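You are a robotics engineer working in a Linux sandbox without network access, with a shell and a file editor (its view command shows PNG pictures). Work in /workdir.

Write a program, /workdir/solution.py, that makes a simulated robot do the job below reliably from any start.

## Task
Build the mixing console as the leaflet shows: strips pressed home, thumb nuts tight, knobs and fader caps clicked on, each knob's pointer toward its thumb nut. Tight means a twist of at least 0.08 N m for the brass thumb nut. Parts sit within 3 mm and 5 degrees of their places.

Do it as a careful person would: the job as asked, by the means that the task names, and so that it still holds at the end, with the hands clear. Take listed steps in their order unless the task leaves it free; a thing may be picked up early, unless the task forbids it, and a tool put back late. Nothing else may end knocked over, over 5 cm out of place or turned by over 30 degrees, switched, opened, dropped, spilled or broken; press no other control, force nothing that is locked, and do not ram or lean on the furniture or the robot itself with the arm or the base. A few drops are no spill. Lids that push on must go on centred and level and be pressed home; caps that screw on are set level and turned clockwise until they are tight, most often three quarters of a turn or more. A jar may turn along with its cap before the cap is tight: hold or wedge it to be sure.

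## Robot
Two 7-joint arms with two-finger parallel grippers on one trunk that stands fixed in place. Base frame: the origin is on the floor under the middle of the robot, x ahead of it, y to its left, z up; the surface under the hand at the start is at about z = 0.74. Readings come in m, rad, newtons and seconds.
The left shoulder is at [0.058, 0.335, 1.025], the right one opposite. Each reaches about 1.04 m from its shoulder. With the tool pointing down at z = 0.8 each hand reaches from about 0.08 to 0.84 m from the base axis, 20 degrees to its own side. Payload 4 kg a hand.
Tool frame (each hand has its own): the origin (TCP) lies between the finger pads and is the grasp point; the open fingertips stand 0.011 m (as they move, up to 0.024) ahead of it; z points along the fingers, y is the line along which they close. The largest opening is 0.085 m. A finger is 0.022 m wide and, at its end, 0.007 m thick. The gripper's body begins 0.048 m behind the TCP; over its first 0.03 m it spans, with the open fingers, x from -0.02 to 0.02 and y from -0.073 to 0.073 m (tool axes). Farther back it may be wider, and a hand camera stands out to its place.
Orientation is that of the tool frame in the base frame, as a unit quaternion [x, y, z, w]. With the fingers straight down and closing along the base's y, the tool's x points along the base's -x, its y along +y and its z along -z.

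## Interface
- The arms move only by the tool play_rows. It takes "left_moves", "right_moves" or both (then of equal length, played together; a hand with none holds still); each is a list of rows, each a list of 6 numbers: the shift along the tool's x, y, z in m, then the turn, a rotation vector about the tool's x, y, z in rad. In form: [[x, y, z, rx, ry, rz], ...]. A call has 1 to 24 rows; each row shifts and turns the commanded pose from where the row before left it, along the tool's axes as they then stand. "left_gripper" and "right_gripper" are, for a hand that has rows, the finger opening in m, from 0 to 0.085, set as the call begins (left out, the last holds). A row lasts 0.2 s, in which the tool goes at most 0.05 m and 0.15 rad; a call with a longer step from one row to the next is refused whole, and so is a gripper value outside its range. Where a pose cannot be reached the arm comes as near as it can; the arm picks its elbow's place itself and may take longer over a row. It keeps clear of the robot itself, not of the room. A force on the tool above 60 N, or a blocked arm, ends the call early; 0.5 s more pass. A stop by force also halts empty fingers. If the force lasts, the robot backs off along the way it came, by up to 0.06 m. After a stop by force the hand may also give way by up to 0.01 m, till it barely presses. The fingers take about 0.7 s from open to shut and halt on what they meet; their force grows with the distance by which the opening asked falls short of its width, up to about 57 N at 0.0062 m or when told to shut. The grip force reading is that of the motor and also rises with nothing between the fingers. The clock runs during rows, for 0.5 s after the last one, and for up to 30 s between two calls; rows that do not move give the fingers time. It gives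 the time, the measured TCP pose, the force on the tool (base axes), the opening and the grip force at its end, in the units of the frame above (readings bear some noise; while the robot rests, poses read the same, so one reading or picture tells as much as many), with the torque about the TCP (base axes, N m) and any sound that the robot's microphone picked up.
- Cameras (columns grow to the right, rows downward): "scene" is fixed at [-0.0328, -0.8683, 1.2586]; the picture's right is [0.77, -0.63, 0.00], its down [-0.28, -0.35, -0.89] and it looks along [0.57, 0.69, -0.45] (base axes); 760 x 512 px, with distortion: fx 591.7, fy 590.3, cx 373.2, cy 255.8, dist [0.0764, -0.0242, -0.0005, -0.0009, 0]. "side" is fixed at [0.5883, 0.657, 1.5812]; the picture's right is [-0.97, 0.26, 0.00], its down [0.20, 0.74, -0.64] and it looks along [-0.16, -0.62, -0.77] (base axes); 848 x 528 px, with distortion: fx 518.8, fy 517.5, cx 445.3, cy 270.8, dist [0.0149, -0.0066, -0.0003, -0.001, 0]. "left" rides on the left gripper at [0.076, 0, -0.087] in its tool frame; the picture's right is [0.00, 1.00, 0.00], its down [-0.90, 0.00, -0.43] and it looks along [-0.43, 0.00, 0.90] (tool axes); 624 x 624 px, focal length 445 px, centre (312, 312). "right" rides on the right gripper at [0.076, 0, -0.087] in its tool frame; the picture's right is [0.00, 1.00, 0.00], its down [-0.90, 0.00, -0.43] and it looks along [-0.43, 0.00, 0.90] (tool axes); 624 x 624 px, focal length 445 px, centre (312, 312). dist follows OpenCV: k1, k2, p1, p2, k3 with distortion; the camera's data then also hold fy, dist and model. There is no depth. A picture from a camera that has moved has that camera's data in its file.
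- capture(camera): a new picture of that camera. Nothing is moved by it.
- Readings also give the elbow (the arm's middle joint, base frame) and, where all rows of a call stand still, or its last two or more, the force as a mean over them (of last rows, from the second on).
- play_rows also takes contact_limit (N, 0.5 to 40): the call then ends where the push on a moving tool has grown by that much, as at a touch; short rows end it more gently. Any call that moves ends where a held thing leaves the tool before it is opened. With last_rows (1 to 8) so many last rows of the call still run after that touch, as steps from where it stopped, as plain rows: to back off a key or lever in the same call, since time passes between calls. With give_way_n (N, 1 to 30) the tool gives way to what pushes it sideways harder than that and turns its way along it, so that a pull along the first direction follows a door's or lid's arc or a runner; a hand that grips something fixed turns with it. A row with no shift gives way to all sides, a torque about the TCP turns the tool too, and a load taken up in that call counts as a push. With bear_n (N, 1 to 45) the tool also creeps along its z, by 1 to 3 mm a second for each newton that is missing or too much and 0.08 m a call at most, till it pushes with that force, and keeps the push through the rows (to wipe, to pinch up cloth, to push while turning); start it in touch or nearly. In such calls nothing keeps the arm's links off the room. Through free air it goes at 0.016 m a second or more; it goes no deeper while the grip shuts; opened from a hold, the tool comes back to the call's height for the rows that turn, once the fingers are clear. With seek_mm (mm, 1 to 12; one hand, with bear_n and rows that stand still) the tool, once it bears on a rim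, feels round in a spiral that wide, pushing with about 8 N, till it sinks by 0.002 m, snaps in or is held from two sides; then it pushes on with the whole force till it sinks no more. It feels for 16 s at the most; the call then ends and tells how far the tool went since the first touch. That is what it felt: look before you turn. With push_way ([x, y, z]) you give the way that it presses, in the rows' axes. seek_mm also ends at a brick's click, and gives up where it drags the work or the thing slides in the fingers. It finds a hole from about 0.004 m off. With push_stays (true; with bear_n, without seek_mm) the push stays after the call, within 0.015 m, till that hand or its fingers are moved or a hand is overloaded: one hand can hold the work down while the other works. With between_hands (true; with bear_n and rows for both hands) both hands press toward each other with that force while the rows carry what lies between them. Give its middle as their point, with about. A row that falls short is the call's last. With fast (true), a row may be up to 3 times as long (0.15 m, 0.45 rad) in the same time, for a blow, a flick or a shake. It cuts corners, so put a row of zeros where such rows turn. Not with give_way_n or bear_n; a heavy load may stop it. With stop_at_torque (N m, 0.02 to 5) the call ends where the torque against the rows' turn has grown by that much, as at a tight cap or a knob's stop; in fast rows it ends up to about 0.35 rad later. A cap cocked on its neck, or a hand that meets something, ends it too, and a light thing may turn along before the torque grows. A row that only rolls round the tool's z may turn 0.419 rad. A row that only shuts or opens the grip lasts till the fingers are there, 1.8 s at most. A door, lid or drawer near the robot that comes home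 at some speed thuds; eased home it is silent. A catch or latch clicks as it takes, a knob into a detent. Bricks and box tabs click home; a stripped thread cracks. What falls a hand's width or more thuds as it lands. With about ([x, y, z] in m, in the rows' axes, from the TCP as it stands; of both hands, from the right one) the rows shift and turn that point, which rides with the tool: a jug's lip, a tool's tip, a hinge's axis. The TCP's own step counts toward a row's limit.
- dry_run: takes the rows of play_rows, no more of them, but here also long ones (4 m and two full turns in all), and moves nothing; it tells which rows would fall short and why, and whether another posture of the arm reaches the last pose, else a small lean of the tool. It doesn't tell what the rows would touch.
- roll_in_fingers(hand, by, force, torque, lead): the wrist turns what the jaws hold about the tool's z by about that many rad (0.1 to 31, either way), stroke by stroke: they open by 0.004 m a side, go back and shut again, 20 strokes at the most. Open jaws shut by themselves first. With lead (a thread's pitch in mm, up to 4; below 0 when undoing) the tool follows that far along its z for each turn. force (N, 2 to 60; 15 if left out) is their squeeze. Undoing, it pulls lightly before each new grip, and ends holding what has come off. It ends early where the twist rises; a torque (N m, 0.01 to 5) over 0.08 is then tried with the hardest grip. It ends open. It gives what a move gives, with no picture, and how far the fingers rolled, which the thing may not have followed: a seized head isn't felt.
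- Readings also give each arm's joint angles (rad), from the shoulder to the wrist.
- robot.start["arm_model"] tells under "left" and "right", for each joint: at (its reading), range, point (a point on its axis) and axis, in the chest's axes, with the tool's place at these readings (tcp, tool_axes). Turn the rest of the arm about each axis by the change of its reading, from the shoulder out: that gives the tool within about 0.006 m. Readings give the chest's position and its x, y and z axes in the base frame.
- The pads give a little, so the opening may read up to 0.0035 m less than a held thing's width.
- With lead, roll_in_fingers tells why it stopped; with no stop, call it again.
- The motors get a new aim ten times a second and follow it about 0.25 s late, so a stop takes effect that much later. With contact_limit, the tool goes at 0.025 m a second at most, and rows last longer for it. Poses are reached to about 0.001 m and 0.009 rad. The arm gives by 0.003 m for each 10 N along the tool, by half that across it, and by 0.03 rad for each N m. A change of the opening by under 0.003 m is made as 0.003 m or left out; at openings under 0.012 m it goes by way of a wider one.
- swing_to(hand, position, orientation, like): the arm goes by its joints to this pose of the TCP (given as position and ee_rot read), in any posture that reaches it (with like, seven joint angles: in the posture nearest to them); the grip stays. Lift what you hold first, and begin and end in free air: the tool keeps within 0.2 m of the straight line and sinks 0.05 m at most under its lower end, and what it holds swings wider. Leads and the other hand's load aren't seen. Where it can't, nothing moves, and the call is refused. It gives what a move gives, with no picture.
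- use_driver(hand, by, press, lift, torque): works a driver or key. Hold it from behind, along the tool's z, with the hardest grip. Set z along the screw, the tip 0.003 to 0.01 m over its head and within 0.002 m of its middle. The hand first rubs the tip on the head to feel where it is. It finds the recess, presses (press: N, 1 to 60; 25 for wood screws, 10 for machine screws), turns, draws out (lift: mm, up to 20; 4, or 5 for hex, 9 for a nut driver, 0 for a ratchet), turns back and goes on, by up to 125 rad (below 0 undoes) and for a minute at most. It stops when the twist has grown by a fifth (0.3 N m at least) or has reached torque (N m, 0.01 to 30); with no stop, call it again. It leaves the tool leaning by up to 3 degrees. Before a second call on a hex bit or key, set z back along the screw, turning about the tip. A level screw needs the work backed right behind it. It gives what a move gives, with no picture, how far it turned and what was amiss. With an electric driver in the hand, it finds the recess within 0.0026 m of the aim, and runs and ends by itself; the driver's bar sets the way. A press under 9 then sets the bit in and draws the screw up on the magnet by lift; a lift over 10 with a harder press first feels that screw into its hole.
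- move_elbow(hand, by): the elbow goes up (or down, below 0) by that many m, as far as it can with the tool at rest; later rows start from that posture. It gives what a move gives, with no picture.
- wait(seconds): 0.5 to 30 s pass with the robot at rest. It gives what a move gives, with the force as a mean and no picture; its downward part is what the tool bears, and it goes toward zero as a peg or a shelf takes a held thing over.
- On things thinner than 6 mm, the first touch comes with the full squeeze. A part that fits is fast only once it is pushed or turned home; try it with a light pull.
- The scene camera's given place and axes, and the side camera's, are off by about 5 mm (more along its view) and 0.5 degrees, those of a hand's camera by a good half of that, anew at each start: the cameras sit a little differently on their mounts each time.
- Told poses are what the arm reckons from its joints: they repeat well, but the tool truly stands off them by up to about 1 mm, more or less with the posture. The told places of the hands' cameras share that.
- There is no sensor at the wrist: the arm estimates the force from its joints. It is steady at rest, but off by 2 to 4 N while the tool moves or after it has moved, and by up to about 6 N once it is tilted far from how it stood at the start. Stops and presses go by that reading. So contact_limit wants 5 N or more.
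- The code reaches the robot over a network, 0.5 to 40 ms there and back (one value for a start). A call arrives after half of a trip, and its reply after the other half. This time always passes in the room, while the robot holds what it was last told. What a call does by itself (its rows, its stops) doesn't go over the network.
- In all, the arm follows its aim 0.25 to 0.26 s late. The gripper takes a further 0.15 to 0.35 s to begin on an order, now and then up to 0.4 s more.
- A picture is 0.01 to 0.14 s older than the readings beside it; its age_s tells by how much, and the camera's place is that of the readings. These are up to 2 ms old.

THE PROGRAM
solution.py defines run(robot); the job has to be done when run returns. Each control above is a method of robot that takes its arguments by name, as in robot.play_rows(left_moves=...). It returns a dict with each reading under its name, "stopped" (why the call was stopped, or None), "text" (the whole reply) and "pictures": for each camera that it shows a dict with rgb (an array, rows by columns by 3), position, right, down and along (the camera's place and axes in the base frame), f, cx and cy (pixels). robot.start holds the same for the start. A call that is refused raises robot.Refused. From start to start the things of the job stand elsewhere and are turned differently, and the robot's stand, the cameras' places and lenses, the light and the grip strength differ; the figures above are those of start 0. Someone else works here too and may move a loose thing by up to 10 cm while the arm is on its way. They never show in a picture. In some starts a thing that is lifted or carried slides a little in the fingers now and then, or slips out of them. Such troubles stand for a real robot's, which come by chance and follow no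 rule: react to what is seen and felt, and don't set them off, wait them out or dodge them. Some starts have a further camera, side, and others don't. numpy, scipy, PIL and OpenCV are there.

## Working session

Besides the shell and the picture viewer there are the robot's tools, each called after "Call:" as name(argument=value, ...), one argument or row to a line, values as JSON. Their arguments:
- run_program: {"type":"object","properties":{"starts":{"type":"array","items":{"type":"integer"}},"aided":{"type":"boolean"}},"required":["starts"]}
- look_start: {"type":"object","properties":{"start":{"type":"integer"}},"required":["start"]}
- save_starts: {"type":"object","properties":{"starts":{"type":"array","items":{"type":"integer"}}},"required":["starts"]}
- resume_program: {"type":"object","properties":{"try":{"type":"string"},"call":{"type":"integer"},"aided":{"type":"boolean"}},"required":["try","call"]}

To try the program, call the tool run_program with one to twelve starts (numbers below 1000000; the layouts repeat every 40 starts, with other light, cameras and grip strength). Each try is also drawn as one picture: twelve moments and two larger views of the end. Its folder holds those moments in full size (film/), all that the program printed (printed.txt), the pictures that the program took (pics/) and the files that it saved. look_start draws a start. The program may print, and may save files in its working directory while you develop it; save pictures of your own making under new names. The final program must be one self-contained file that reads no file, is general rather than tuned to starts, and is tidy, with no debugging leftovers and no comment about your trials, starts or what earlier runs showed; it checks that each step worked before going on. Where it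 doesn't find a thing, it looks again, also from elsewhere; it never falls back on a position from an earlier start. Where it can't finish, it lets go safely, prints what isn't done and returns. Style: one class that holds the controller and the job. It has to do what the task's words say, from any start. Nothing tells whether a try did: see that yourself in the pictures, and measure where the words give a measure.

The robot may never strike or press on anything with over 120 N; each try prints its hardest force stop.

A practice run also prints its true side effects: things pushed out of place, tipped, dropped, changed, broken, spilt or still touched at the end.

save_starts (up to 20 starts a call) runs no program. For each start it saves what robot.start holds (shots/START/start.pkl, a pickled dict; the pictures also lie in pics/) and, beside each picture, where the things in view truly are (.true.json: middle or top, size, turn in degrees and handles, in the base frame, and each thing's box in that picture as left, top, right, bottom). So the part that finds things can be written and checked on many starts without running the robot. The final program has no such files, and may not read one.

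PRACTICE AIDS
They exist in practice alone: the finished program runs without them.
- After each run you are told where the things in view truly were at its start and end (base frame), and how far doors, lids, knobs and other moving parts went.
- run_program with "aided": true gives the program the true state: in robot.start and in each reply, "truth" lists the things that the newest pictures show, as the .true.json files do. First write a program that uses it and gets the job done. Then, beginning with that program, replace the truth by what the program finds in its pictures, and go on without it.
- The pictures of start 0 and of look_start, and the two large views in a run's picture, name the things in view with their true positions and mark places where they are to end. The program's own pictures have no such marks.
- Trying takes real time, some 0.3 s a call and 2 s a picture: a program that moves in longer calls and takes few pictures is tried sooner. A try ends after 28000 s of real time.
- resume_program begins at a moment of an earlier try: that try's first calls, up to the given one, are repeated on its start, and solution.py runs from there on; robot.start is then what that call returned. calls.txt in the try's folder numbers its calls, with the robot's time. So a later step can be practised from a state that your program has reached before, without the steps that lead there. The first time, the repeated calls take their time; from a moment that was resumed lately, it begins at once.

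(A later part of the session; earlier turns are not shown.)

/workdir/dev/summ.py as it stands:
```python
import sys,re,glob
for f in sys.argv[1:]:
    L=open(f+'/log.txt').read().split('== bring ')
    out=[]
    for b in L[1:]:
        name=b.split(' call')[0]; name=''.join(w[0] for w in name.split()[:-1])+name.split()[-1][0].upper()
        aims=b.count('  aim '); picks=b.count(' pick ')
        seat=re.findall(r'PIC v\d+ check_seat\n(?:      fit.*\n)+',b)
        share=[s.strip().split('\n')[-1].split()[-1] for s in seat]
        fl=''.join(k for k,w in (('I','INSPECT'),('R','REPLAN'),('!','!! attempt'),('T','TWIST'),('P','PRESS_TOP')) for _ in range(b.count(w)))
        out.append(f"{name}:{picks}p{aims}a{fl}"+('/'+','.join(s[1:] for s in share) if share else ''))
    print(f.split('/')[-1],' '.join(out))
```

Call:
run_program(
  starts=[15,16,17,18,19,20,21,22,24,25,26,27],
  aided=true,
)

```text
start 15: the program ran to its end; ended at 1724 s after 725 calls; force stops 0; side effects: none; picture: runs/023_start15/film.png
truly, at the start (base frame, m): console frame middle [0.486, 0.092, 0.772], turned 173.0 degrees; red channel strip middle [0.386, -0.148, 0.76], turned 89.0 degrees; yellow channel strip middle [0.527, 0.277, 0.772], turned -98.0 degrees; green channel strip middle [0.523, 0.568, 0.76], turned 84.0 degrees; blue channel strip middle [0.534, -0.072, 0.772], turned -86.0 degrees; brass thumb nut middle [0.601, -0.198, 0.747], turned 68.0 degrees; brass thumb nut middle [0.59, -0.41, 0.747], turned -164.0 degrees; brass thumb nut middle [0.559, 0.343, 0.747], turned -78.0 degrees; brass thumb nut middle [0.478, 0.409, 0.747], turned 81.0 degrees; large red knob middle [0.784, 0.488, 0.749], turned -144.0 degrees; large yellow knob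 middle [0.376, -0.269, 0.749], turned -157.0 degrees; large green knob middle [0.568, -0.155, 0.749], turned -61.0 degrees; large blue knob middle [0.691, 0.331, 0.749], turned -172.0 degrees; small red knob middle [0.312, 0.464, 0.749], turned -96.0 degrees; small yellow knob middle [0.42, -0.258, 0.749], turned 86.0 degrees; small green knob middle [0.621, -0.126, 0.749], turned -168.0 degrees
truly, at the end (base frame, m): console frame middle [0.486, 0.092, 0.772], turned 173.0 degrees; red channel strip middle [0.574, 0.073, 0.783], turned 174.0 degrees; yellow channel strip middle [0.533, 0.078, 0.783], turned 174.0 degrees; green channel strip middle [0.491, 0.083, 0.783], turned 174.0 degrees; blue channel strip middle [0.449, 0.088, 0.783], turned 173.0 degrees; brass thumb nut middle [0.524, 0.003, 0.801], turned -119.0 degrees; brass thumb nut middle [0.44, 0.012, 0.801], turned 17.0 degrees; brass thumb nut middle [0.566, -0.002, 0.801], turned 87.0 degrees; brass thumb nut middle [0.482, 0.008, 0.801], turned 106.0 degrees; large red knob middle [0.57, 0.033, 0.804], turned 174.0 degrees; large yellow knob middle [0.528, 0.038, 0.804], turned 174.0 degrees; large green knob middle [0.486, 0.042, 0.804], turned 174.0 degrees; large blue knob middle [0.444, 0.047, 0.804], turned 173.0 degrees; small red knob middle [0.573, 0.065, 0.804], turned 172.0 degrees; small yellow knob middle [0.532, 0.069, 0.804], turned 174.0 degrees; small green knob middle [0.49, 0.074, 0.804], turned 174.0 degrees
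survey 20 t 54.5 real 351
thumb nut of the green strip: the nut has slipped
yellow cap: the cap has slipped
The console is built.
t 1724.3 real 2056 calls 725

start 16: the program ran to its end; ended at 1637 s after 679 calls; force stops 0; side effects: none; picture: runs/023_start16/film.png
truly, at the start (base frame, m): console frame middle [0.537, -0.114, 0.772], turned 175.0 degrees; red channel strip middle [0.732, -0.359, 0.772], turned -90.0 degrees; yellow channel strip middle [0.582, 0.075, 0.76], turned -74.0 degrees; green channel strip middle [0.589, 0.192, 0.772], turned -98.0 degrees; blue channel strip middle [0.676, -0.279, 0.772], turned -94.0 degrees; brass thumb nut middle [0.746, -0.574, 0.747], turned 128.0 degrees; brass thumb nut middle [0.651, -0.462, 0.747], turned -106.0 degrees; brass thumb nut middle [0.639, 0.288, 0.747], turned 95.0 degrees; brass thumb nut middle [0.688, 0.255, 0.747], turned -75.0 degrees; large red knob middle [0.731, 0.258, 0.749], turned -70.0 degrees; large yellow knob middle [0.578, -0.393, 0.749], turned -83.0 degrees; large green knob middle [0.484, -0.295, 0.749], turned -109.0 degrees; large blue knob middle [0.88, 0.211, 0.749], turned -34.0 degrees; small red knob middle [0.747, -0.083, 0.749], turned -115.0 degrees; small yellow knob middle [0.826, -0.307, 0.749], turned 154.0 degrees; small green knob middle [0.737, -0.147, 0.749], turned -21.0 degrees
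truly, at the end (base frame, m): console frame middle [0.537, -0.114, 0.772], turned 175.0 degrees; red channel strip middle [0.626, -0.13, 0.783], turned 175.0 degrees; yellow channel strip middle [0.584, -0.126, 0.783], turned 175.0 degrees; green channel strip middle [0.542, -0.123, 0.783], turned 175.0 degrees; blue channel strip middle [0.5, -0.119, 0.783], turned 175.0 degrees; brass thumb nut middle [0.577, -0.202, 0.801], turned -50.0 degrees; brass thumb nut middle [0.619, -0.205, 0.801], turned 71.0 degrees; brass thumb nut middle [0.494, -0.195, 0.801], turned -87.0 degrees; brass thumb nut middle [0.536, -0.198, 0.801], turned 105.0 degrees; large red knob middle [0.622, -0.17, 0.804], turned 175.0 degrees; large yellow knob middle [0.58, -0.167, 0.804], turned 175.0 degrees; large green knob middle [0.539, -0.163, 0.804], turned 175.0 degrees; large blue knob middle [0.496, -0.16, 0.804], turned 176.0 degrees; small red knob middle [0.625, -0.139, 0.804], turned 176.0 degrees; small yellow knob middle [0.583, -0.135, 0.804], turned 175.0 degrees; small green knob middle [0.541, -0.132, 0.804], turned 175.0 degrees
survey 20 t 46.7 real 345
green strip: the strip has slipped
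The console is built.
t 1637.0 real 1960 calls 679

start 17: the program ran to its end; ended at 1522 s after 598 calls; force stops 0; side effects: none; picture: runs/023_start17/film.png
truly, at the start (base frame, m): console frame middle [0.513, 0.11, 0.772], turned 8.0 degrees; red channel strip middle [0.65, -0.132, 0.772], turned -94.0 degrees; yellow channel strip middle [0.637, 0.296, 0.772], turned -91.0 degrees; green channel strip middle [0.615, 0.373, 0.772], turned -93.0 degrees; blue channel strip middle [0.7, -0.05, 0.772], turned -90.0 degrees; brass thumb nut middle [0.736, 0.133, 0.747], turned -40.0 degrees; brass thumb nut middle [0.623, -0.218, 0.747], turned 115.0 degrees; brass thumb nut middle [0.414, 0.47, 0.747], turned -23.0 degrees; brass thumb nut middle [0.498, 0.261, 0.747], turned 144.0 degrees; large red knob middle [0.71, 0.22, 0.749], turned -173.0 degrees; large yellow knob middle [0.517, -0.218, 0.749], turned 13.0 degrees; large green knob middle [0.554, -0.278, 0.749], turned -180.0 degrees; large blue knob middle [0.715, 0.482, 0.749], turned 40.0 degrees; small red knob middle [0.632, 0.566, 0.749], turned 174.0 degrees; small yellow knob middle [0.691, -0.336, 0.749], turned -179.0 degrees; small green knob middle [0.598, -0.354, 0.749], turned 133.0 degrees
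truly, at the end (base frame, m): console frame middle [0.513, 0.11, 0.772], turned 8.0 degrees; red channel strip middle [0.422, 0.106, 0.783], turned 8.0 degrees; yellow channel strip middle [0.464, 0.112, 0.783], turned 8.0 degrees; green channel strip middle [0.505, 0.118, 0.783], turned 8.0 degrees; blue channel strip middle [0.547, 0.124, 0.783], turned 8.0 degrees; brass thumb nut middle [0.495, 0.193, 0.801], turned -32.0 degrees; brass thumb nut middle [0.536, 0.199, 0.801], turned 132.0 degrees; brass thumb nut middle [0.453, 0.187, 0.801], turned -13.0 degrees; brass thumb nut middle [0.412, 0.181, 0.801], turned 158.0 degrees; large red knob middle [0.417, 0.147, 0.804], turned 8.0 degrees; large yellow knob middle [0.458, 0.153, 0.804], turned 9.0 degrees; large green knob middle [0.5, 0.159, 0.804], turned 9.0 degrees; large blue knob middle [0.541, 0.164, 0.804], turned 9.0 degrees; small red knob middle [0.421, 0.115, 0.804], turned 8.0 degrees; small yellow knob middle [0.463, 0.121, 0.804], turned 9.0 degrees; small green knob middle [0.504, 0.127, 0.804], turned 8.0 degrees
survey 20 t 55.0 real 374
The console is built.
t 1521.7 real 1927 calls 598

start 18: the program ran to its end; ended at 1470 s after 569 calls; force stops 0; side effects: none; picture: runs/023_start18/film.png
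truly, at the start (base frame, m): console frame middle [0.48, -0.064, 0.772], turned 3.0 degrees; red channel strip middle [0.515, -0.329, 0.772], turned -90.0 degrees; yellow channel strip middle [0.523, 0.097, 0.772], turned -93.0 degrees; green channel strip middle [0.52, 0.159, 0.772], turned -89.0 degrees; blue channel strip middle [0.431, -0.252, 0.772], turned -78.0 degrees; brass thumb nut middle [0.301, -0.328, 0.747], turned -99.0 degrees; brass thumb nut middle [0.701, -0.409, 0.747], turned 156.0 degrees; brass thumb nut middle [0.492, 0.312, 0.747], turned -156.0 degrees; brass thumb nut middle [0.648, 0.09, 0.747], turned -90.0 degrees; large red knob middle [0.59, 0.27, 0.749], turned 112.0 degrees; large yellow knob middle [0.522, -0.488, 0.749], turned 49.0 degrees; large green knob middle [0.492, -0.399, 0.749], turned -167.0 degrees; large blue knob middle [0.603, 0.366, 0.749], turned -37.0 degrees; small red knob middle [0.561, 0.218, 0.749], turned -59.0 degrees; small yellow knob middle [0.648, -0.128, 0.749], turned -81.0 degrees; small green knob middle [0.628, -0.23, 0.749], turned 171.0 degrees
truly, at the end (base frame, m): console frame middle [0.48, -0.064, 0.772], turned 3.0 degrees; red channel strip middle [0.389, -0.06, 0.783], turned 3.0 degrees; yellow channel strip middle [0.431, -0.058, 0.783], turned 3.0 degrees; green channel strip middle [0.473, -0.056, 0.783], turned 3.0 degrees; blue channel strip middle [0.515, -0.054, 0.783], turned 3.0 degrees; brass thumb nut middle [0.47, 0.02, 0.801], turned -93.0 degrees; brass thumb nut middle [0.512, 0.022, 0.801], turned 157.0 degrees; brass thumb nut middle [0.428, 0.018, 0.801], turned -148.0 degrees; brass thumb nut middle [0.386, 0.016, 0.801], turned -86.0 degrees; large red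 knob middle [0.387, -0.019, 0.804], turned 4.0 degrees; large yellow knob middle [0.429, -0.017, 0.804], turned 3.0 degrees; large green knob middle [0.471, -0.015, 0.804], turned 3.0 degrees; large blue knob middle [0.513, -0.013, 0.804], turned 4.0 degrees; small red knob middle [0.389, -0.051, 0.804], turned 5.0 degrees; small yellow knob middle [0.431, -0.049, 0.804], turned 4.0 degrees; small green knob middle [0.473, -0.047, 0.804], turned 1.0 degrees
survey 20 t 47.3 real 386
The console is built.
t 1469.6 real 1842 calls 569

start 19: the program ran to its end; ended at 1465 s after 558 calls; force stops 0; side effects: none; picture: runs/023_start19/film.png
truly, at the start (base frame, m): console frame middle [0.572, 0.014, 0.772], turned -16.0 degrees; red channel strip middle [0.619, -0.263, 0.772], turned -97.0 degrees; yellow channel strip middle [0.582, 0.198, 0.772], turned -90.0 degrees; green channel strip middle [0.62, 0.259, 0.772], turned -89.0 degrees; blue channel strip middle [0.597, -0.189, 0.772], turned -95.0 degrees; brass thumb nut middle [0.505, -0.46, 0.747], turned 151.0 degrees; brass thumb nut middle [0.434, -0.262, 0.747], turned 137.0 degrees; brass thumb nut middle [0.716, 0.462, 0.747], turned -47.0 degrees; brass thumb nut middle [0.657, 0.409, 0.747], turned 169.0 degrees; large red knob middle [0.679, 0.334, 0.749], turned -4.0 degrees; large yellow knob middle [0.434, -0.183, 0.749], turned 9.0 degrees; large green knob middle [0.434, -0.331, 0.749], turned -42.0 degrees; large blue knob middle [0.623, 0.476, 0.749], turned 103.0 degrees; small red knob middle [0.536, 0.528, 0.749], turned -22.0 degrees; small yellow knob middle [0.497, -0.357, 0.749], turned 48.0 degrees; small green knob middle [0.781, -0.471, 0.749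], turned 176.0 degrees
truly, at the end (base frame, m): console frame middle [0.572, 0.014, 0.772], turned -16.0 degrees; red channel strip middle [0.488, 0.047, 0.783], turned -16.0 degrees; yellow channel strip middle [0.528, 0.036, 0.783], turned -16.0 degrees; green channel strip middle [0.569, 0.024, 0.783], turned -16.0 degrees; blue channel strip middle [0.609, 0.013, 0.783], turned -16.0 degrees; brass thumb nut middle [0.63, 0.086, 0.801], turned 136.0 degrees; brass thumb nut middle [0.509, 0.12, 0.801], turned 126.0 degrees; brass thumb nut middle [0.589, 0.097, 0.801], turned -60.0 degrees; brass thumb nut middle [0.549, 0.109, 0.801], turned 156.0 degrees; large red knob middle [0.499, 0.087, 0.804], turned -15.0 degrees; large yellow knob middle [0.539, 0.075, 0.804], turned -15.0 degrees; large green knob middle [0.58, 0.064, 0.804], turned -16.0 degrees; large blue knob middle [0.62, 0.052, 0.804], turned -15.0 degrees; small red knob middle [0.49, 0.056, 0.804], turned -14.0 degrees; small yellow knob middle [0.531, 0.044, 0.804], turned -16.0 degrees; small green knob middle [0.571, 0.033, 0.804], turned -16.0 degrees
survey 20 t 45.9 real 378
The console is built.
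t 1464.5 real 1798 calls 558

start 20: the program ran to its end; ended at 408 s after 187 calls; force stops 0; side effects: none; picture: runs/023_start20/film.png
truly, at the start (base frame, m): console frame middle [0.633, -0.034, 0.772], turned -88.0 degrees; red channel strip middle [0.677, -0.345, 0.76], turned -88.0 degrees; yellow channel strip middle [0.674, 0.152, 0.772], turned -103.0 degrees; green channel strip middle [0.916, 0.211, 0.76], turned 142.0 degrees; blue channel strip middle [0.632, -0.231, 0.76], turned 89.0 degrees; brass thumb nut middle [0.499, -0.168, 0.747], turned -86.0 degrees; brass thumb nut middle [0.936, -0.387, 0.747], turned 38.0 degrees; brass thumb nut middle [0.558, 0.483, 0.747], turned -129.0 degrees; brass thumb nut middle [0.805, 0.459, 0.747], turned -104.0 degrees; large red knob middle [0.773, 0.394, 0.749], turned -151.0 degrees; large yellow knob middle [0.576, -0.583, 0.749], turned 138.0 degrees; large green knob middle [0.477, -0.359, 0.749], turned 30.0 degrees; large blue knob middle [0.465, 0.184, 0.749], turned 108.0 degrees; small red knob middle [0.514, 0.294, 0.749], turned -115.0 degrees; small yellow knob middle [0.844, -0.385, 0.749], turned 94.0 degrees; small green knob middle [0.601, -0.486, 0.749], turned 60.0 degrees
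truly, at the end (base frame, m): console frame middle [0.605, -0.033, 0.772], turned -89.0 degrees; red channel strip middle [0.612, 0.057, 0.783], turned -89.0 degrees; yellow channel strip middle [0.613, 0.015, 0.783], turned -89.0 degrees; green channel strip middle [0.916, 0.211, 0.76], turned 142.0 degrees; blue channel strip middle [0.615, -0.069, 0.783], turned -89.0 degrees; brass thumb nut middle [0.497, -0.17, 0.747], turned -84.0 degrees; brass thumb nut middle [0.936, -0.387, 0.747], turned 38.0 degrees; brass thumb nut middle [0.558, 0.483, 0.747], turned -129.0 degrees; brass thumb nut middle [0.805, 0.459, 0.747], turned -104.0 degrees; large red knob middle [0.773, 0.394, 0.749], turned -151.0 degrees; large yellow knob middle [0.576, -0.583, 0.749], turned 138.0 degrees; large green knob middle [0.477, -0.359, 0.749], turned 30.0 degrees; large blue knob middle [0.465, 0.184, 0.749], turned 108.0 degrees; small red knob middle [0.514, 0.294, 0.749], turned -115.0 degrees; small yellow knob middle [0.844, -0.385, 0.749], turned 94.0 degrees; small green knob middle [0.601, -0.486, 0.749], turned 60.0 degrees
survey 21 t 47.7 real 343
drag False
green strip: the hands cannot get at it
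drag False
green strip: the hands cannot get at it
drag False
green strip: the hands cannot get at it
drag False
green strip: the hands cannot get at it
drag False
green strip: the hands cannot get at it
Not done: green strip, thumb nut of the red strip, thumb nut of the yellow strip, thumb nut of the green strip, thumb nut of the blue strip, red large knob, yellow large knob, green large knob, blue large knob, red small knob, yellow small knob, green small knob, blue small knob, red cap, yellow cap, green cap, blue cap
t 408.3 real 746 calls 187

start 21: the program ran to its end; ended at 1507 s after 602 calls; force stops 0; side effects: none; picture: runs/023_start21/film.png
truly, at the start (base frame, m): console frame middle [0.492, -0.09, 0.772], turned -90.0 degrees; red channel strip middle [0.558, -0.364, 0.772], turned -100.0 degrees; yellow channel strip middle [0.532, 0.085, 0.772], turned -91.0 degrees; green channel strip middle [0.336, 0.153, 0.76], turned -10.0 degrees; blue channel strip middle [0.504, -0.27, 0.772], turned -78.0 degrees; brass thumb nut middle [0.509, -0.508, 0.747], turned -9.0 degrees; brass thumb nut middle [0.707, -0.434, 0.747], turned 4.0 degrees; brass thumb nut middle [0.624, 0.272, 0.747], turned -27.0 degrees; brass thumb nut middle [0.347, 0.39, 0.747], turned -168.0 degrees; large red knob middle [0.521, 0.242, 0.749], turned 7.0 degrees; large yellow knob middle [0.564, -0.44, 0.749], turned -101.0 degrees; large green knob middle [0.419, -0.392, 0.749], turned -91.0 degrees; large blue knob middle [0.711, 0.366, 0.749], turned 85.0 degrees; small red knob middle [0.61, 0.143, 0.749], turned 50.0 degrees; small yellow knob middle [0.373, -0.582, 0.749], turned 89.0 degrees; small green knob middle [0.649, -0.165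, 0.749], turned -168.0 degrees
truly, at the end (base frame, m): console frame middle [0.491, -0.09, 0.772], turned -90.0 degrees; red channel strip middle [0.5, 0.0, 0.783], turned -90.0 degrees; yellow channel strip middle [0.5, -0.042, 0.783], turned -90.0 degrees; green channel strip middle [0.5, -0.084, 0.783], turned -90.0 degrees; blue channel strip middle [0.5, -0.126, 0.783], turned -90.0 degrees; brass thumb nut middle [0.576, 0.0, 0.801], turned -95.0 degrees; brass thumb nut middle [0.576, -0.084, 0.801], turned -84.0 degrees; brass thumb nut middle [0.576, -0.042, 0.801], turned -116.0 degrees; brass thumb nut middle [0.576, -0.126, 0.801], turned 104.0 degrees; large red knob middle [0.541, 0.0, 0.804], turned -91.0 degrees; large yellow knob middle [0.541, -0.042, 0.804], turned -90.0 degrees; large green knob middle [0.541, -0.084, 0.804], turned -90.0 degrees; large blue knob middle [0.541, -0.126, 0.804], turned -90.0 degrees; small red knob middle [0.509, 0.0, 0.804], turned -90.0 degrees; small yellow knob middle [0.509, -0.042, 0.804], turned -89.0 degrees; small green knob middle [0.509, -0.084, 0.804], turned -89.0 degrees
survey 20 t 46.4 real 326
The console is built.
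t 1506.6 real 1828 calls 602

start 22: the program ran to its end; ended at 1686 s after 705 calls; force stops 0; side effects: none; picture: runs/023_start22/film.png
truly, at the start (base frame, m): console frame middle [0.513, -0.084, 0.772], turned -92.0 degrees; red channel strip middle [0.51, -0.431, 0.76], turned 178.0 degrees; yellow channel strip middle [0.576, 0.087, 0.772], turned -91.0 degrees; green channel strip middle [0.524, 0.184, 0.772], turned -78.0 degrees; blue channel strip middle [0.567, -0.294, 0.76], turned -90.0 degrees; brass thumb nut middle [0.32, -0.389, 0.747], turned -82.0 degrees; brass thumb nut middle [0.373, -0.294, 0.747], turned 57.0 degrees; brass thumb nut middle [0.581, 0.288, 0.747], turned 152.0 degrees; brass thumb nut middle [0.446, 0.256, 0.747], turned -61.0 degrees; large red knob middle [0.805, 0.189, 0.749], turned 21.0 degrees; large yellow knob middle [0.513, -0.556, 0.749], turned 28.0 degrees; large green knob middle [0.433, -0.386, 0.749], turned -152.0 degrees; large blue knob middle [0.365, -0.033, 0.749], turned -109.0 degrees; small red knob middle [0.556, 0.362, 0.749], turned 142.0 degrees; small yellow knob middle [0.684, -0.502, 0.749], turned 79.0 degrees; small green knob middle [0.676, -0.391, 0.749], turned 37.0 degrees
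truly, at the end (base frame, m): console frame middle [0.513, -0.084, 0.772], turned -92.0 degrees; red channel strip middle [0.526, 0.005, 0.783], turned -93.0 degrees; yellow channel strip middle [0.524, -0.037, 0.783], turned -93.0 degrees; green channel strip middle [0.522, -0.079, 0.783], turned -93.0 degrees; blue channel strip middle [0.52, -0.121, 0.783], turned -93.0 degrees; brass thumb nut middle [0.596, -0.124, 0.801], turned -163.0 degrees; brass thumb nut middle [0.602, 0.002, 0.801], turned -26.0 degrees; brass thumb nut middle [0.6, -0.04, 0.801], turned 25.0 degrees; brass thumb nut middle [0.598, -0.082, 0.801], turned -150.0 degrees; large red knob middle [0.567, 0.003, 0.804], turned -93.0 degrees; large yellow knob middle [0.565, -0.039, 0.804], turned -94.0 degrees; large green knob middle [0.563, -0.081, 0.804], turned -93.0 degrees; large blue knob middle [0.561, -0.123, 0.804], turned -93.0 degrees; small red knob middle [0.535, 0.005, 0.804], turned -93.0 degrees; small yellow knob middle [0.533, -0.037, 0.804], turned -91.0 degrees; small green knob middle [0.531, -0.079, 0.804], turned -92.0 degrees
survey 20 t 47.4 real 367
thumb nut of the yellow strip: the nut has slipped
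yellow large knob: the large knob has slipped
The console is built.
t 1685.8 real 2004 calls 705

start 24: the program ran to its end; ended at 1532 s after 592 calls; force stops 0; side effects: none; picture: runs/023_start24/film.png
truly, at the start (base frame, m): console frame middle [0.516, -0.086, 0.772], turned -95.0 degrees; red channel strip middle [0.408, -0.289, 0.76], turned -101.0 degrees; yellow channel strip middle [0.475, 0.122, 0.772], turned -92.0 degrees; green channel strip middle [0.549, 0.212, 0.772], turned -89.0 degrees; blue channel strip middle [0.597, -0.421, 0.76], turned -96.0 degrees; brass thumb nut middle [0.453, -0.472, 0.747], turned -163.0 degrees; brass thumb nut middle [0.805, -0.219, 0.747], turned -71.0 degrees; brass thumb nut middle [0.694, 0.422, 0.747], turned 119.0 degrees; brass thumb nut middle [0.401, 0.27, 0.747], turned 167.0 degrees; large red knob middle [0.484, 0.327, 0.749], turned -30.0 degrees; large yellow knob middle [0.707, -0.134, 0.749], turned 108.0 degrees; large green knob middle [0.729, -0.189, 0.749], turned 22.0 degrees; large blue knob middle [0.649, 0.276, 0.749], turned 72.0 degrees; small red knob middle [0.523, 0.401, 0.749], turned -108.0 degrees; small yellow knob middle [0.442, -0.406, 0.749], turned 58.0 degrees; small green knob middle [0.655, -0.247, 0.749], turned -89.0 degrees
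truly, at the end (base frame, m): console frame middle [0.516, -0.086, 0.772], turned -95.0 degrees; red channel strip middle [0.532, 0.003, 0.783], turned -95.0 degrees; yellow channel strip middle [0.528, -0.039, 0.783], turned -95.0 degrees; green channel strip middle [0.525, -0.081, 0.783], turned -95.0 degrees; blue channel strip middle [0.521, -0.123, 0.783], turned -95.0 degrees; brass thumb nut middle [0.6, -0.087, 0.801], turned 103.0 degrees; brass thumb nut middle [0.607, -0.003, 0.801], turned -164.0 degrees; brass thumb nut middle [0.597, -0.129, 0.801], turned 25.0 degrees; brass thumb nut middle [0.604, -0.045, 0.801], turned 75.0 degrees; large red knob middle [0.572, -0.001, 0.804], turned -95.0 degrees; large yellow knob middle [0.569, -0.042, 0.804], turned -95.0 degrees; large green knob middle [0.565, -0.084, 0.804], turned -95.0 degrees; large blue knob middle [0.562, -0.126, 0.804], turned -96.0 degrees; small red knob middle [0.541, 0.002, 0.804], turned -95.0 degrees; small yellow knob middle [0.537, -0.04, 0.804], turned -92.0 degrees; small green knob middle [0.534, -0.082, 0.804], turned -96.0 degrees
survey 20 t 48.5 real 335
The console is built.
t 1531.9 real 1840 calls 592

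start 25: the program ran to its end; ended at 1506 s after 589 calls; force stops 0; side effects: none; picture: runs/023_start25/film.png
truly, at the start (base frame, m): console frame middle [0.6, 0.021, 0.772], turned -92.0 degrees; red channel strip middle [0.609, -0.247, 0.772], turned -98.0 degrees; yellow channel strip middle [0.576, 0.187, 0.772], turned -91.0 degrees; green channel strip middle [0.584, 0.306, 0.772], turned -80.0 degrees; blue channel strip middle [0.574, -0.15, 0.772], turned -88.0 degrees; brass thumb nut middle [0.405, 0.009, 0.747], turned 157.0 degrees; brass thumb nut middle [0.521, -0.444, 0.747], turned -179.0 degrees; brass thumb nut middle [0.7, 0.399, 0.747], turned 165.0 degrees; brass thumb nut middle [0.523, 0.382, 0.747], turned -1.0 degrees; large red knob middle [0.393, 0.205, 0.749], turned 1.0 degrees; large yellow knob middle [0.639, -0.315, 0.749], turned 11.0 degrees; large green knob middle [0.586, -0.417, 0.749], turned -46.0 degrees; large blue knob middle [0.846, 0.277, 0.749], turned -25.0 degrees; small red knob middle [0.696, 0.181, 0.749], turned -98.0 degrees; small yellow knob middle [0.395, -0.394, 0.749], turned 115.0 degrees; small green knob middle [0.313, -0.174, 0.749], turned -75.0 degrees
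truly, at the end (base frame, m): console frame middle [0.6, 0.021, 0.772], turned -92.0 degrees; red channel strip middle [0.611, 0.111, 0.783], turned -92.0 degrees; yellow channel strip middle [0.609, 0.069, 0.783], turned -92.0 degrees; green channel strip middle [0.608, 0.027, 0.783], turned -92.0 degrees; blue channel strip middle [0.607, -0.015, 0.783], turned -92.0 degrees; brass thumb nut middle [0.687, 0.109, 0.801], turned 68.0 degrees; brass thumb nut middle [0.683, -0.017, 0.801], turned 91.0 degrees; brass thumb nut middle [0.685, 0.067, 0.801], turned 76.0 degrees; brass thumb nut middle [0.684, 0.025, 0.801], turned -92.0 degrees; large red knob middle [0.652, 0.11, 0.804], turned -92.0 degrees; large yellow knob middle [0.65, 0.068, 0.804], turned -92.0 degrees; large green knob middle [0.649, 0.025, 0.804], turned -92.0 degrees; large blue knob middle [0.648, -0.017, 0.804], turned -92.0 degrees; small red knob middle [0.62, 0.111, 0.804], turned -93.0 degrees; small yellow knob middle [0.618, 0.069, 0.804], turned -91.0 degrees; small green knob middle [0.617, 0.027, 0.804], turned -92.0 degrees
survey 20 t 46.1 real 364
The console is built.
t 1506.2 real 1803 calls 589

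start 26: the program ran to its end; ended at 1545 s after 639 calls; force stops 0; side effects: none; picture: runs/023_start26/film.png
truly, at the start (base frame, m): console frame middle [0.525, 0.064, 0.772], turned 90.0 degrees; red channel strip middle [0.54, -0.192, 0.76], turned 98.0 degrees; yellow channel strip middle [0.532, 0.232, 0.772], turned -89.0 degrees; green channel strip middle [0.378, 0.343, 0.76], turned 3.0 degrees; blue channel strip middle [0.578, -0.099, 0.772], turned -90.0 degrees; brass thumb nut middle [0.567, -0.455, 0.747], turned 87.0 degrees; brass thumb nut middle [0.617, -0.376, 0.747], turned -99.0 degrees; brass thumb nut middle [0.768, 0.453, 0.747], turned -134.0 degrees; brass thumb nut middle [0.582, 0.38, 0.747], turned -175.0 degrees; large red knob middle [0.646, 0.349, 0.749], turned 83.0 degrees; large yellow knob middle [0.63, -0.277, 0.749], turned 165.0 degrees; large green knob middle [0.717, -0.339, 0.749], turned 54.0 degrees; large blue knob middle [0.476, 0.481, 0.749], turned 137.0 degrees; small red knob middle [0.656, 0.239, 0.749], turned 154.0 degrees; small yellow knob middle [0.404, -0.396, 0.749], turned -49.0 degrees; small green knob middle [0.714, -0.186, 0.749], turned -180.0 degrees
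truly, at the end (base frame, m): console frame middle [0.525, 0.064, 0.772], turned 90.0 degrees; red channel strip middle [0.517, -0.026, 0.783], turned 90.0 degrees; yellow channel strip middle [0.516, 0.016, 0.783], turned 91.0 degrees; green channel strip middle [0.516, 0.058, 0.783], turned 90.0 degrees; blue channel strip middle [0.516, 0.1, 0.783], turned 91.0 degrees; brass thumb nut middle [0.44, 0.057, 0.801], turned -180.0 degrees; brass thumb nut middle [0.44, 0.015, 0.801], turned -8.0 degrees; brass thumb nut middle [0.44, 0.099, 0.801], turned -49.0 degrees; brass thumb nut middle [0.441, -0.027, 0.801], turned -87.0 degrees; large red knob middle [0.476, -0.026, 0.804], turned 91.0 degrees; large yellow knob middle [0.475, 0.015, 0.804], turned 90.0 degrees; large green knob middle [0.475, 0.058, 0.804], turned 91.0 degrees; large blue knob middle [0.475, 0.1, 0.804], turned 90.0 degrees; small red knob middle [0.508, -0.026, 0.804], turned 91.0 degrees; small yellow knob middle [0.507, 0.016, 0.804], turned 90.0 degrees; small green knob middle [0.507, 0.058, 0.804], turned 91.0 degrees
survey 20 t 119.2 real 419
The console is built.
t 1544.6 real 1897 calls 639

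start 27: the program ran to its end; ended at 1565 s after 614 calls; force stops 0; side effects: none; picture: runs/023_start27/film.png
truly, at the start (base frame, m): console frame middle [0.541, -0.04, 0.772], turned -90.0 degrees; red channel strip middle [0.766, -0.358, 0.76], turned -144.0 degrees; yellow channel strip middle [0.514, 0.138, 0.76], turned 91.0 degrees; green channel strip middle [0.579, 0.252, 0.772], turned -70.0 degrees; blue channel strip middle [0.51, -0.215, 0.76], turned -96.0 degrees; brass thumb nut middle [0.408, -0.339, 0.747], turned -34.0 degrees; brass thumb nut middle [0.377, -0.242, 0.747], turned 66.0 degrees; brass thumb nut middle [0.619, 0.407, 0.747], turned 164.0 degrees; brass thumb nut middle [0.516, 0.432, 0.747], turned 42.0 degrees; large red knob middle [0.57, 0.333, 0.749], turned -19.0 degrees; large yellow knob middle [0.69, -0.541, 0.749], turned 70.0 degrees; large green knob middle [0.578, -0.355, 0.749], turned 157.0 degrees; large blue knob middle [0.375, 0.139, 0.749], turned -40.0 degrees; small red knob middle [0.446, 0.305, 0.749], turned 165.0 degrees; small yellow knob middle [0.537, -0.285, 0.749], turned 138.0 degrees; small green knob middle [0.51, -0.389, 0.749], turned 163.0 degrees
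truly, at the end (base frame, m): console frame middle [0.542, -0.04, 0.772], turned -90.0 degrees; red channel strip middle [0.55, 0.05, 0.783], turned -90.0 degrees; yellow channel strip middle [0.55, 0.008, 0.783], turned -90.0 degrees; green channel strip middle [0.55, -0.034, 0.783], turned -91.0 degrees; blue channel strip middle [0.55, -0.076, 0.783], turned -90.0 degrees; brass thumb nut middle [0.626, -0.034, 0.801], turned -121.0 degrees; brass thumb nut middle [0.626, 0.05, 0.801], turned -21.0 degrees; brass thumb nut middle [0.626, 0.008, 0.801], turned 73.0 degrees; brass thumb nut middle [0.626, -0.076, 0.801], turned -46.0 degrees; large red knob middle [0.591, 0.05, 0.804], turned -91.0 degrees; large yellow knob middle [0.591, 0.008, 0.804], turned -90.0 degrees; large green knob middle [0.591, -0.035, 0.804], turned -90.0 degrees; large blue knob middle [0.591, -0.077, 0.804], turned -90.0 degrees; small red knob middle [0.559, 0.05, 0.804], turned -88.0 degrees; small yellow knob middle [0.559, 0.008, 0.804], turned -90.0 degrees; small green knob middle [0.559, -0.035, 0.804], turned -90.0 degrees
survey 20 t 48.2 real 348
The console is built.
t 1564.7 real 1890 calls 614
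```

```bash
cd /workdir; python3 dev/summ.py runs/023_start* | cut -c1-330; grep -A45 "== bring strip green" runs/023_start20/log.txt | head -60 | cut -c1-220; grep -A40 "bring cap yellow" runs/022_start12/log.txt | grep -v "^   c[0-9]* t" | head -20
```

```text
023_start15 sR:2p1a/.96 sY:3p1aRR/.98 sG:2p1a/.82 sB:1p1a/.96 nR:1p1a/.84 nY:1p1a/.95 nG:1p0a! nG:6p1aIIRRR/.89 nB:1p1a/.89 lkR:2p1a/.89 lkY:1p2a/.96 lkG:1p1a/.95 lkB:1p1a/.96 skR:2p1a/.97 skY:1p2a/.96 skG:1p3a/.92 skB:1p1a/.94 cR:1p1a/.99 cY:2p0aIR! cY:2p1aI/.99 cG:1p1a/.98 cB:1p1a/.98
023_start16 sR:1p1a/.97 sY:2p1a/.98 sG:1p0a! sG:1p1a/.90 sB:1p1a/.93 nR:1p1a/.88 nY:2p1a/.91 nG:1p1a/.90 nB:1p1a/.86 lkR:2p1a/.98 lkY:1p1a/.94 lkG:1p1a/.94 lkB:2p1a/.94 skR:2p1a/.93 skY:2p1a/.95 skG:1p1a/.85 skB:1p4a/.93 cR:1p1a/.99 cY:3p1aIR/.99 cG:2p1a/.99 cB:1p1a/.99
023_start17 sR:1p1a/.92 sY:1p2a/.92 sG:1p1a/.82 sB:1p1a/.94 nR:1p2a/.84 nY:1p1a/.90 nG:1p1a/.86 nB:4p1aIIRR/.87 lkR:1p1a/.96 lkY:1p1aP/.97 lkG:1p1a/.94 lkB:1p1a/.96 skR:1p1a/.99 skY:1p2a/.96 skG:1p4a/.90 skB:1p1a/.92 cR:1p1a/.99 cY:1p1a/.99 cG:1p1a/.97 cB:1p1a/.99
023_start18 sR:1p1a/.97 sY:1p1a/.90 sG:1p1a/.81 sB:1p1a/.78 nR:2p1aR/.87 nY:1p1a/.87 nG:2p1a/.93 nB:1p1a/.99 lkR:1p1a/.92 lkY:1p1a/.95 lkG:1p1a/.94 lkB:1p1a/.98 skR:1p1a/.95 skY:1p2aP/.99 skG:1p1a/.90 skB:1p1a/.97 cR:2p1a/.00 cY:2p1a/.97 cG:1p1a/.99 cB:1p1a/.99
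023_start19 sR:1p1a/.95 sY:1p1a/.92 sG:1p1a/.81 sB:1p1a/.92 nR:1p1a/.73 nY:1p1a/.90 nG:1p1a/.94 nB:2p1aIR/.88 lkR:1p1a/.96 lkY:1p1a/.96 lkG:1p1a/.97 lkB:1p1a/.97 skR:1p2a/.98 skY:1p2a/.88 skG:2p1a/.88 skB:1p1a/.91 cR:1p1a/.99 cY:1p1a/.98 cG:1p1a/.98 cB:1p1a/.99
023_start20 sR:2p1a/.91 sY:1p1a/.99 sG:0p0a! sG:0p0aI! sG:0p0aI! sG:0p0aI! sG:0p0aI! sB:2p1a/.96
023_start21 sR:1p1a/.90 sY:1p1a/.98 sG:3p1a/.90 sB:1p1a/.97 nR:2p1aR/.93 nY:1p1a/.93 nG:1p1a/.92 nB:2p1a/.85 lkR:1p1a/.96 lkY:1p1a/.97 lkG:1p1a/.97 lkB:1p1a/.92 skR:1p1a/.99 skY:1p1a/.96 skG:1p1a/.90 skB:1p1a/.90 cR:2p1a/.99 cY:1p2a/.97 cG:1p1a/.97 cB:1p1a/.98
023_start22 sR:3p1aIR/.95 sY:1p1a/.96 sG:1p1a/.80 sB:2p1a/.88 nR:2p1a/.92 nY:1p0a! nY:1p1a/.97 nG:1p1a/.97 nB:2p1a/.88 lkR:2p1a/.97 lkY:1p0a! lkY:5p1aIRR/.96 lkG:1p1a/.96 lkB:1p1aP/.97 skR:1p1a/.98 skY:1p1a/.96 skG:1p2a/.95 skB:1p1a/.95 cR:1p1a/.99 cY:3p1aIR/.95 cG:1p1a/.99 cB:1p1a/.99
023_start24 sR:2p1a/.91 sY:1p1a/.97 sG:1p1a/.83 sB:2p1a/.92 nR:2p1a/.91 nY:2p1aIR/.95 nG:1p1a/.83 nB:1p1a/.88 lkR:1p1a/.96 lkY:1p2a/.97 lkG:1p1a/.95 lkB:1p1a/.97 skR:1p2a/.98 skY:1p2a/.96 skG:1p1a/.90 skB:1p2a/.81 cR:1p1a/.99 cY:1p1a/.93 cG:1p1a/.99 cB:1p1a/.99
023_start25 sR:1p1a/.90 sY:1p1a/.98 sG:1p1a/.77 sB:1p1a/.85 nR:1p1a/.91 nY:1p1a/.92 nG:1p1a/.94 nB:1p1a/.87 lkR:1p1a/.97 lkY:1p1a/.96 lkG:1p1a/.95 lkB:2p1a/.95 skR:2p1a/.96 skY:1p1a/.94 skG:1p1a/.90 skB:1p2a/.91 cR:1p1a/.98 cY:1p1a/.99 cG:1p1a/.99 cB:2p1a/.99
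023_start26 sR:2p1a/.98 sY:1p1a/.96 sG:3p1a/.85 sB:1p1a/.80 nR:1p1a/.88 nY:1p1a/.90 nG:1p1a/.90 nB:2p1a/.91 lkR:1p1a/.93 lkY:1p1a/.96 lkG:1p1a/.97 lkB:1p2a/.97 skR:1p1a/.98 skY:1p2a/.93 skG:1p1a/.91 skB:1p3a/.96 cR:1p1a/.99 cY:1p1a/.93 cG:1p1a/.00 cB:1p1a/.99
023_start27 sR:3p1a/.89 sY:2p1a/.93 sG:1p1a/.84 sB:3p1a/.95 nR:1p1a/.89 nY:1p1a/.94 nG:1p1a/.93 nB:1p1a/.88 lkR:1p1a/.92 lkY:1p1a/.96 lkG:1p1a/.96 lkB:1p1a/.97 skR:1p3a/.97 skY:1p1a/.95 skG:1p2a/.92 skB:1p1a/.94 cR:1p1a/.00 cY:1p1a/.97 cG:1p1a/.98 cB:1p1a/.99
== bring strip green call 104 real 463
 DRAG strip [888.3 230.3 756.4|142.0 t84.0]
 dragged False [888.3 230.3 756.4|142.0 t84.0]
!!  RuntimeError('the hands cannot get at it')
!! attempt bring RuntimeError('the hands cannot get at it')
   c105 t185 l n2  [589.3 13.7 912.4|-179.0 t0.2] w15.1 [-0.4  0.5  0.4] q0.6,0.8,0.2 r-0.48/-0.56 
   c106 t189 l n14  [582.0 -18.8 1050.3|-93.3 t5.5] w85.1 [-1.  -0.5 -0.2] q0.8,0.8,0.5 r-1.94/-2.10 
   c107 PIC v025 look_at
      fit console [-0.7  0.2 -0.1 -0.  -0.  -2.4] 1484 0.91
== bring strip green call 107 real 469
 INSPECT strip 3 [888.3 230.3 756.4|142.0 t84.0] False 0.00
   c108 t193 l n12  [870.0 224.9 902.0|-64.1 t28.6] w85.1 [-1.6  1.1 -0.1] q0.3,1.1,0.5 r-1.87/-2.10 
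   c109 PIC v026 look_at
   c110 t197 l n18  [868.9 225.5 903.4|171.9 t28.6] w85.1 [-1.7  1.  -0.9] q0.2,1.0,0.1 r0.08/0.01 
   c111 PIC v027 look_at
   c112 t201 l n18  [868.8 225.3 903.6|48.8 t28.7] w85.1 [-2.6  2.  -0.3] q0.0,1.0,-0.3 r1.97/2.09 
   c113 PIC v028 look_at
      fit strip [ -1.   -0.5   8.  -87.8 171.4 -27.4] 539 0.80
 inspected [('strip', 3, '[888.9 230.0 754.7|142.2 t82.0]')]
 DRAG strip [888.9 230.0 754.7|142.2 t82.0]
 dragged False [888.9 230.0 754.7|142.2 t82.0]
!!  RuntimeError('the hands cannot get at it')
!! attempt bring RuntimeError('the hands cannot get at it')
   c114 t228 l n2  [868.0 225.3 954.0|48.8 t28.7] w85.1 [-1.6  0.9 -1.3] q0.0,1.0,-0.3 r1.99/2.09 
   c115 t231 l n11  [580.8 -19.0 1049.9|25.8 t5.7] w85.1 [-0.5 -0.2  1. ] q0.4,0.8,-0.4 r1.97/2.09 
   c116 PIC v029 look_at
      fit console [ 0.2  0.3 -0.4  0.   0.   1.8] 1618 1.00
  take_in 0.3s - [('cap', 3, '[494.6 124.4 740.0|123.4 t0.0]', True, np.float64(0.26))] + [('cap', 3, '[494.6 124.3 740.0|121.7 t0.0]', True, np.float64(0.26))]
== bring strip green call 116 real 527
 INSPECT strip 3 [888.9 230.0 754.7|142.2 t82.0] False 0.00
   c117 t235 l n12  [871.1 224.9 903.8|48.4 t28.8] w85.1 [-1.8  0.6  0.1] q0.0,1.1,-0.3 r1.98/2.11 
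   c118 PIC v030 look_at
   c119 t239 l n18  [869.6 224.8 902.7|172.5 t28.8] w85.1 [-2.7  2.2  0.2] q0.2,1.0,0.1 r0.06/-0.01 
   c120 PIC v031 look_at
   c121 t244 l n18  [869.0 225.6 903.5|-64.1 t28.5] w85.1 [-1.8  2.5 -0.5] q0.3,1.0,0.5 r-1.86/-2.10 
   c122 PIC v032 look_at
      fit strip [ -2.6   2.2   2.2 126.5  48.7  26.9] 560 0.85
 inspected [('strip', 3, '[889.5 229.7 753.4|142.0 t81.3]')]
 DRAG strip [889.5 229.7 753.4|142.0 t81.3]
 dragged False [889.5 229.7 753.4|142.0 t81.3]
!!  RuntimeError('the hands cannot get at it')
!! attempt bring RuntimeError('the hands cannot get at it')
   c123 t274 l n2  [869.4 226.0 953.3|-64.2 t28.4] w85.1 [-1.9  0.6 -0.4] q0.3,1.0,0.5 r-1.90/-2.09 
   c124 t277 l n11  [580.3 -18.3 1050.3|-93.6 t5.7] w85.1 [-1.8  0.8  0.2] q0.8,0.7,0.5 r-1.93/-2.10 
   c125 PIC v033 look_at
      fit console [ 0.1 -0.3  0.2 -0.  -0.  -1.2] 1476 0.90
== bring strip green call 125 real 610
 INSPECT strip 3 [889.5 229.7 753.4|142.0 t81.3] False 0.00
   c126 t281 l n12  [870.0 224.9 901.0|-64.1 t28.7] w85.1 [-1.7  0.9 -1. ] q0.3,1.1,0.5 r-1.86/-2.10 
   c127 PIC v034 look_at
   c128 t286 l n18  [869.5 224.4 902.5|172.4 t28.7] w85.1 [-3.1  1.5  0.2] q0.2,1.0,0.1 r0.06/-0.01 
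   c129 PIC v035 look_at
   c130 t290 l n18  [869.7 225.3 902.3|48.5 t28.8] w85.1 [-2.4  1.3  0. ] q0.0,1.1,-0.3 r1.97/2.10 
   c131 PIC v036 look_at
      fit strip [  1.8  -1.7   4.   42.9 187.6  -1.4] 491 0.73
 inspected [('strip', 3, '[888.6 230.0 756.6|142.1 t81.9]')]
 DRAG strip [888.6 230.0 756.6|142.1 t81.9]
 dragged False [888.6 230.0 756.6|142.1 t81.9]
!!  RuntimeError('the hands cannot get at it')
!! attempt bring RuntimeError('the hands cannot get at it')
== bring cap yellow call 670 real 1752
 pick cap [704.9 171.5 740.0|8.1 t0.0] left tool [704.9 171.5 768.1|-81.9 t0.0] rest None
   c673 PIC v118 examine
      fit cap [-0.4 -0.1  0.   0.   0.   3. ] 161 0.97
  examine [704.2 171.1 740.0|8.3 t0.0]
   c683 PIC v119 aim
      fit console [ 0.1  1.2 -0.3  0.  -0.   3.9] 1145 0.71
      fit cap [-0.4 -0.6 -0.   0.   0.  -2.8] 71 1.00
      fit strip [0.1 0.  0.  0.  0.  0.5] 253 0.96
  aim ('[485.0 57.9 823.2|179.9 t0.0]', 'held', '[-1.2 -0.6 28.2|-90.2 t0.0]')
   c691 PIC v120 check_seat
      fit console [ 0.2  0.2  0.2  0.  -0.  -0.2] 1548 0.75
      fit strip [ 0.1  0.   0.   0.  -0.   0.7] 306 0.99
      fit cap [-0.2  0.  -0.1 -0.  -0.  -4.2] 166 1.00
== bring cap green call 691 real 1783
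 pick cap [664.8 493.9 740.0|116.6 t0.0] left tool [664.8 493.9 768.1|-153.4 t0.0] rest None
   c693 PIC v121 examine
      fit cap [ -0.2   0.2  -0.    0.   -0.  -24.6] 158 0.95
  examine [664.9 494.1 740.0|115.2 t0.0]
```

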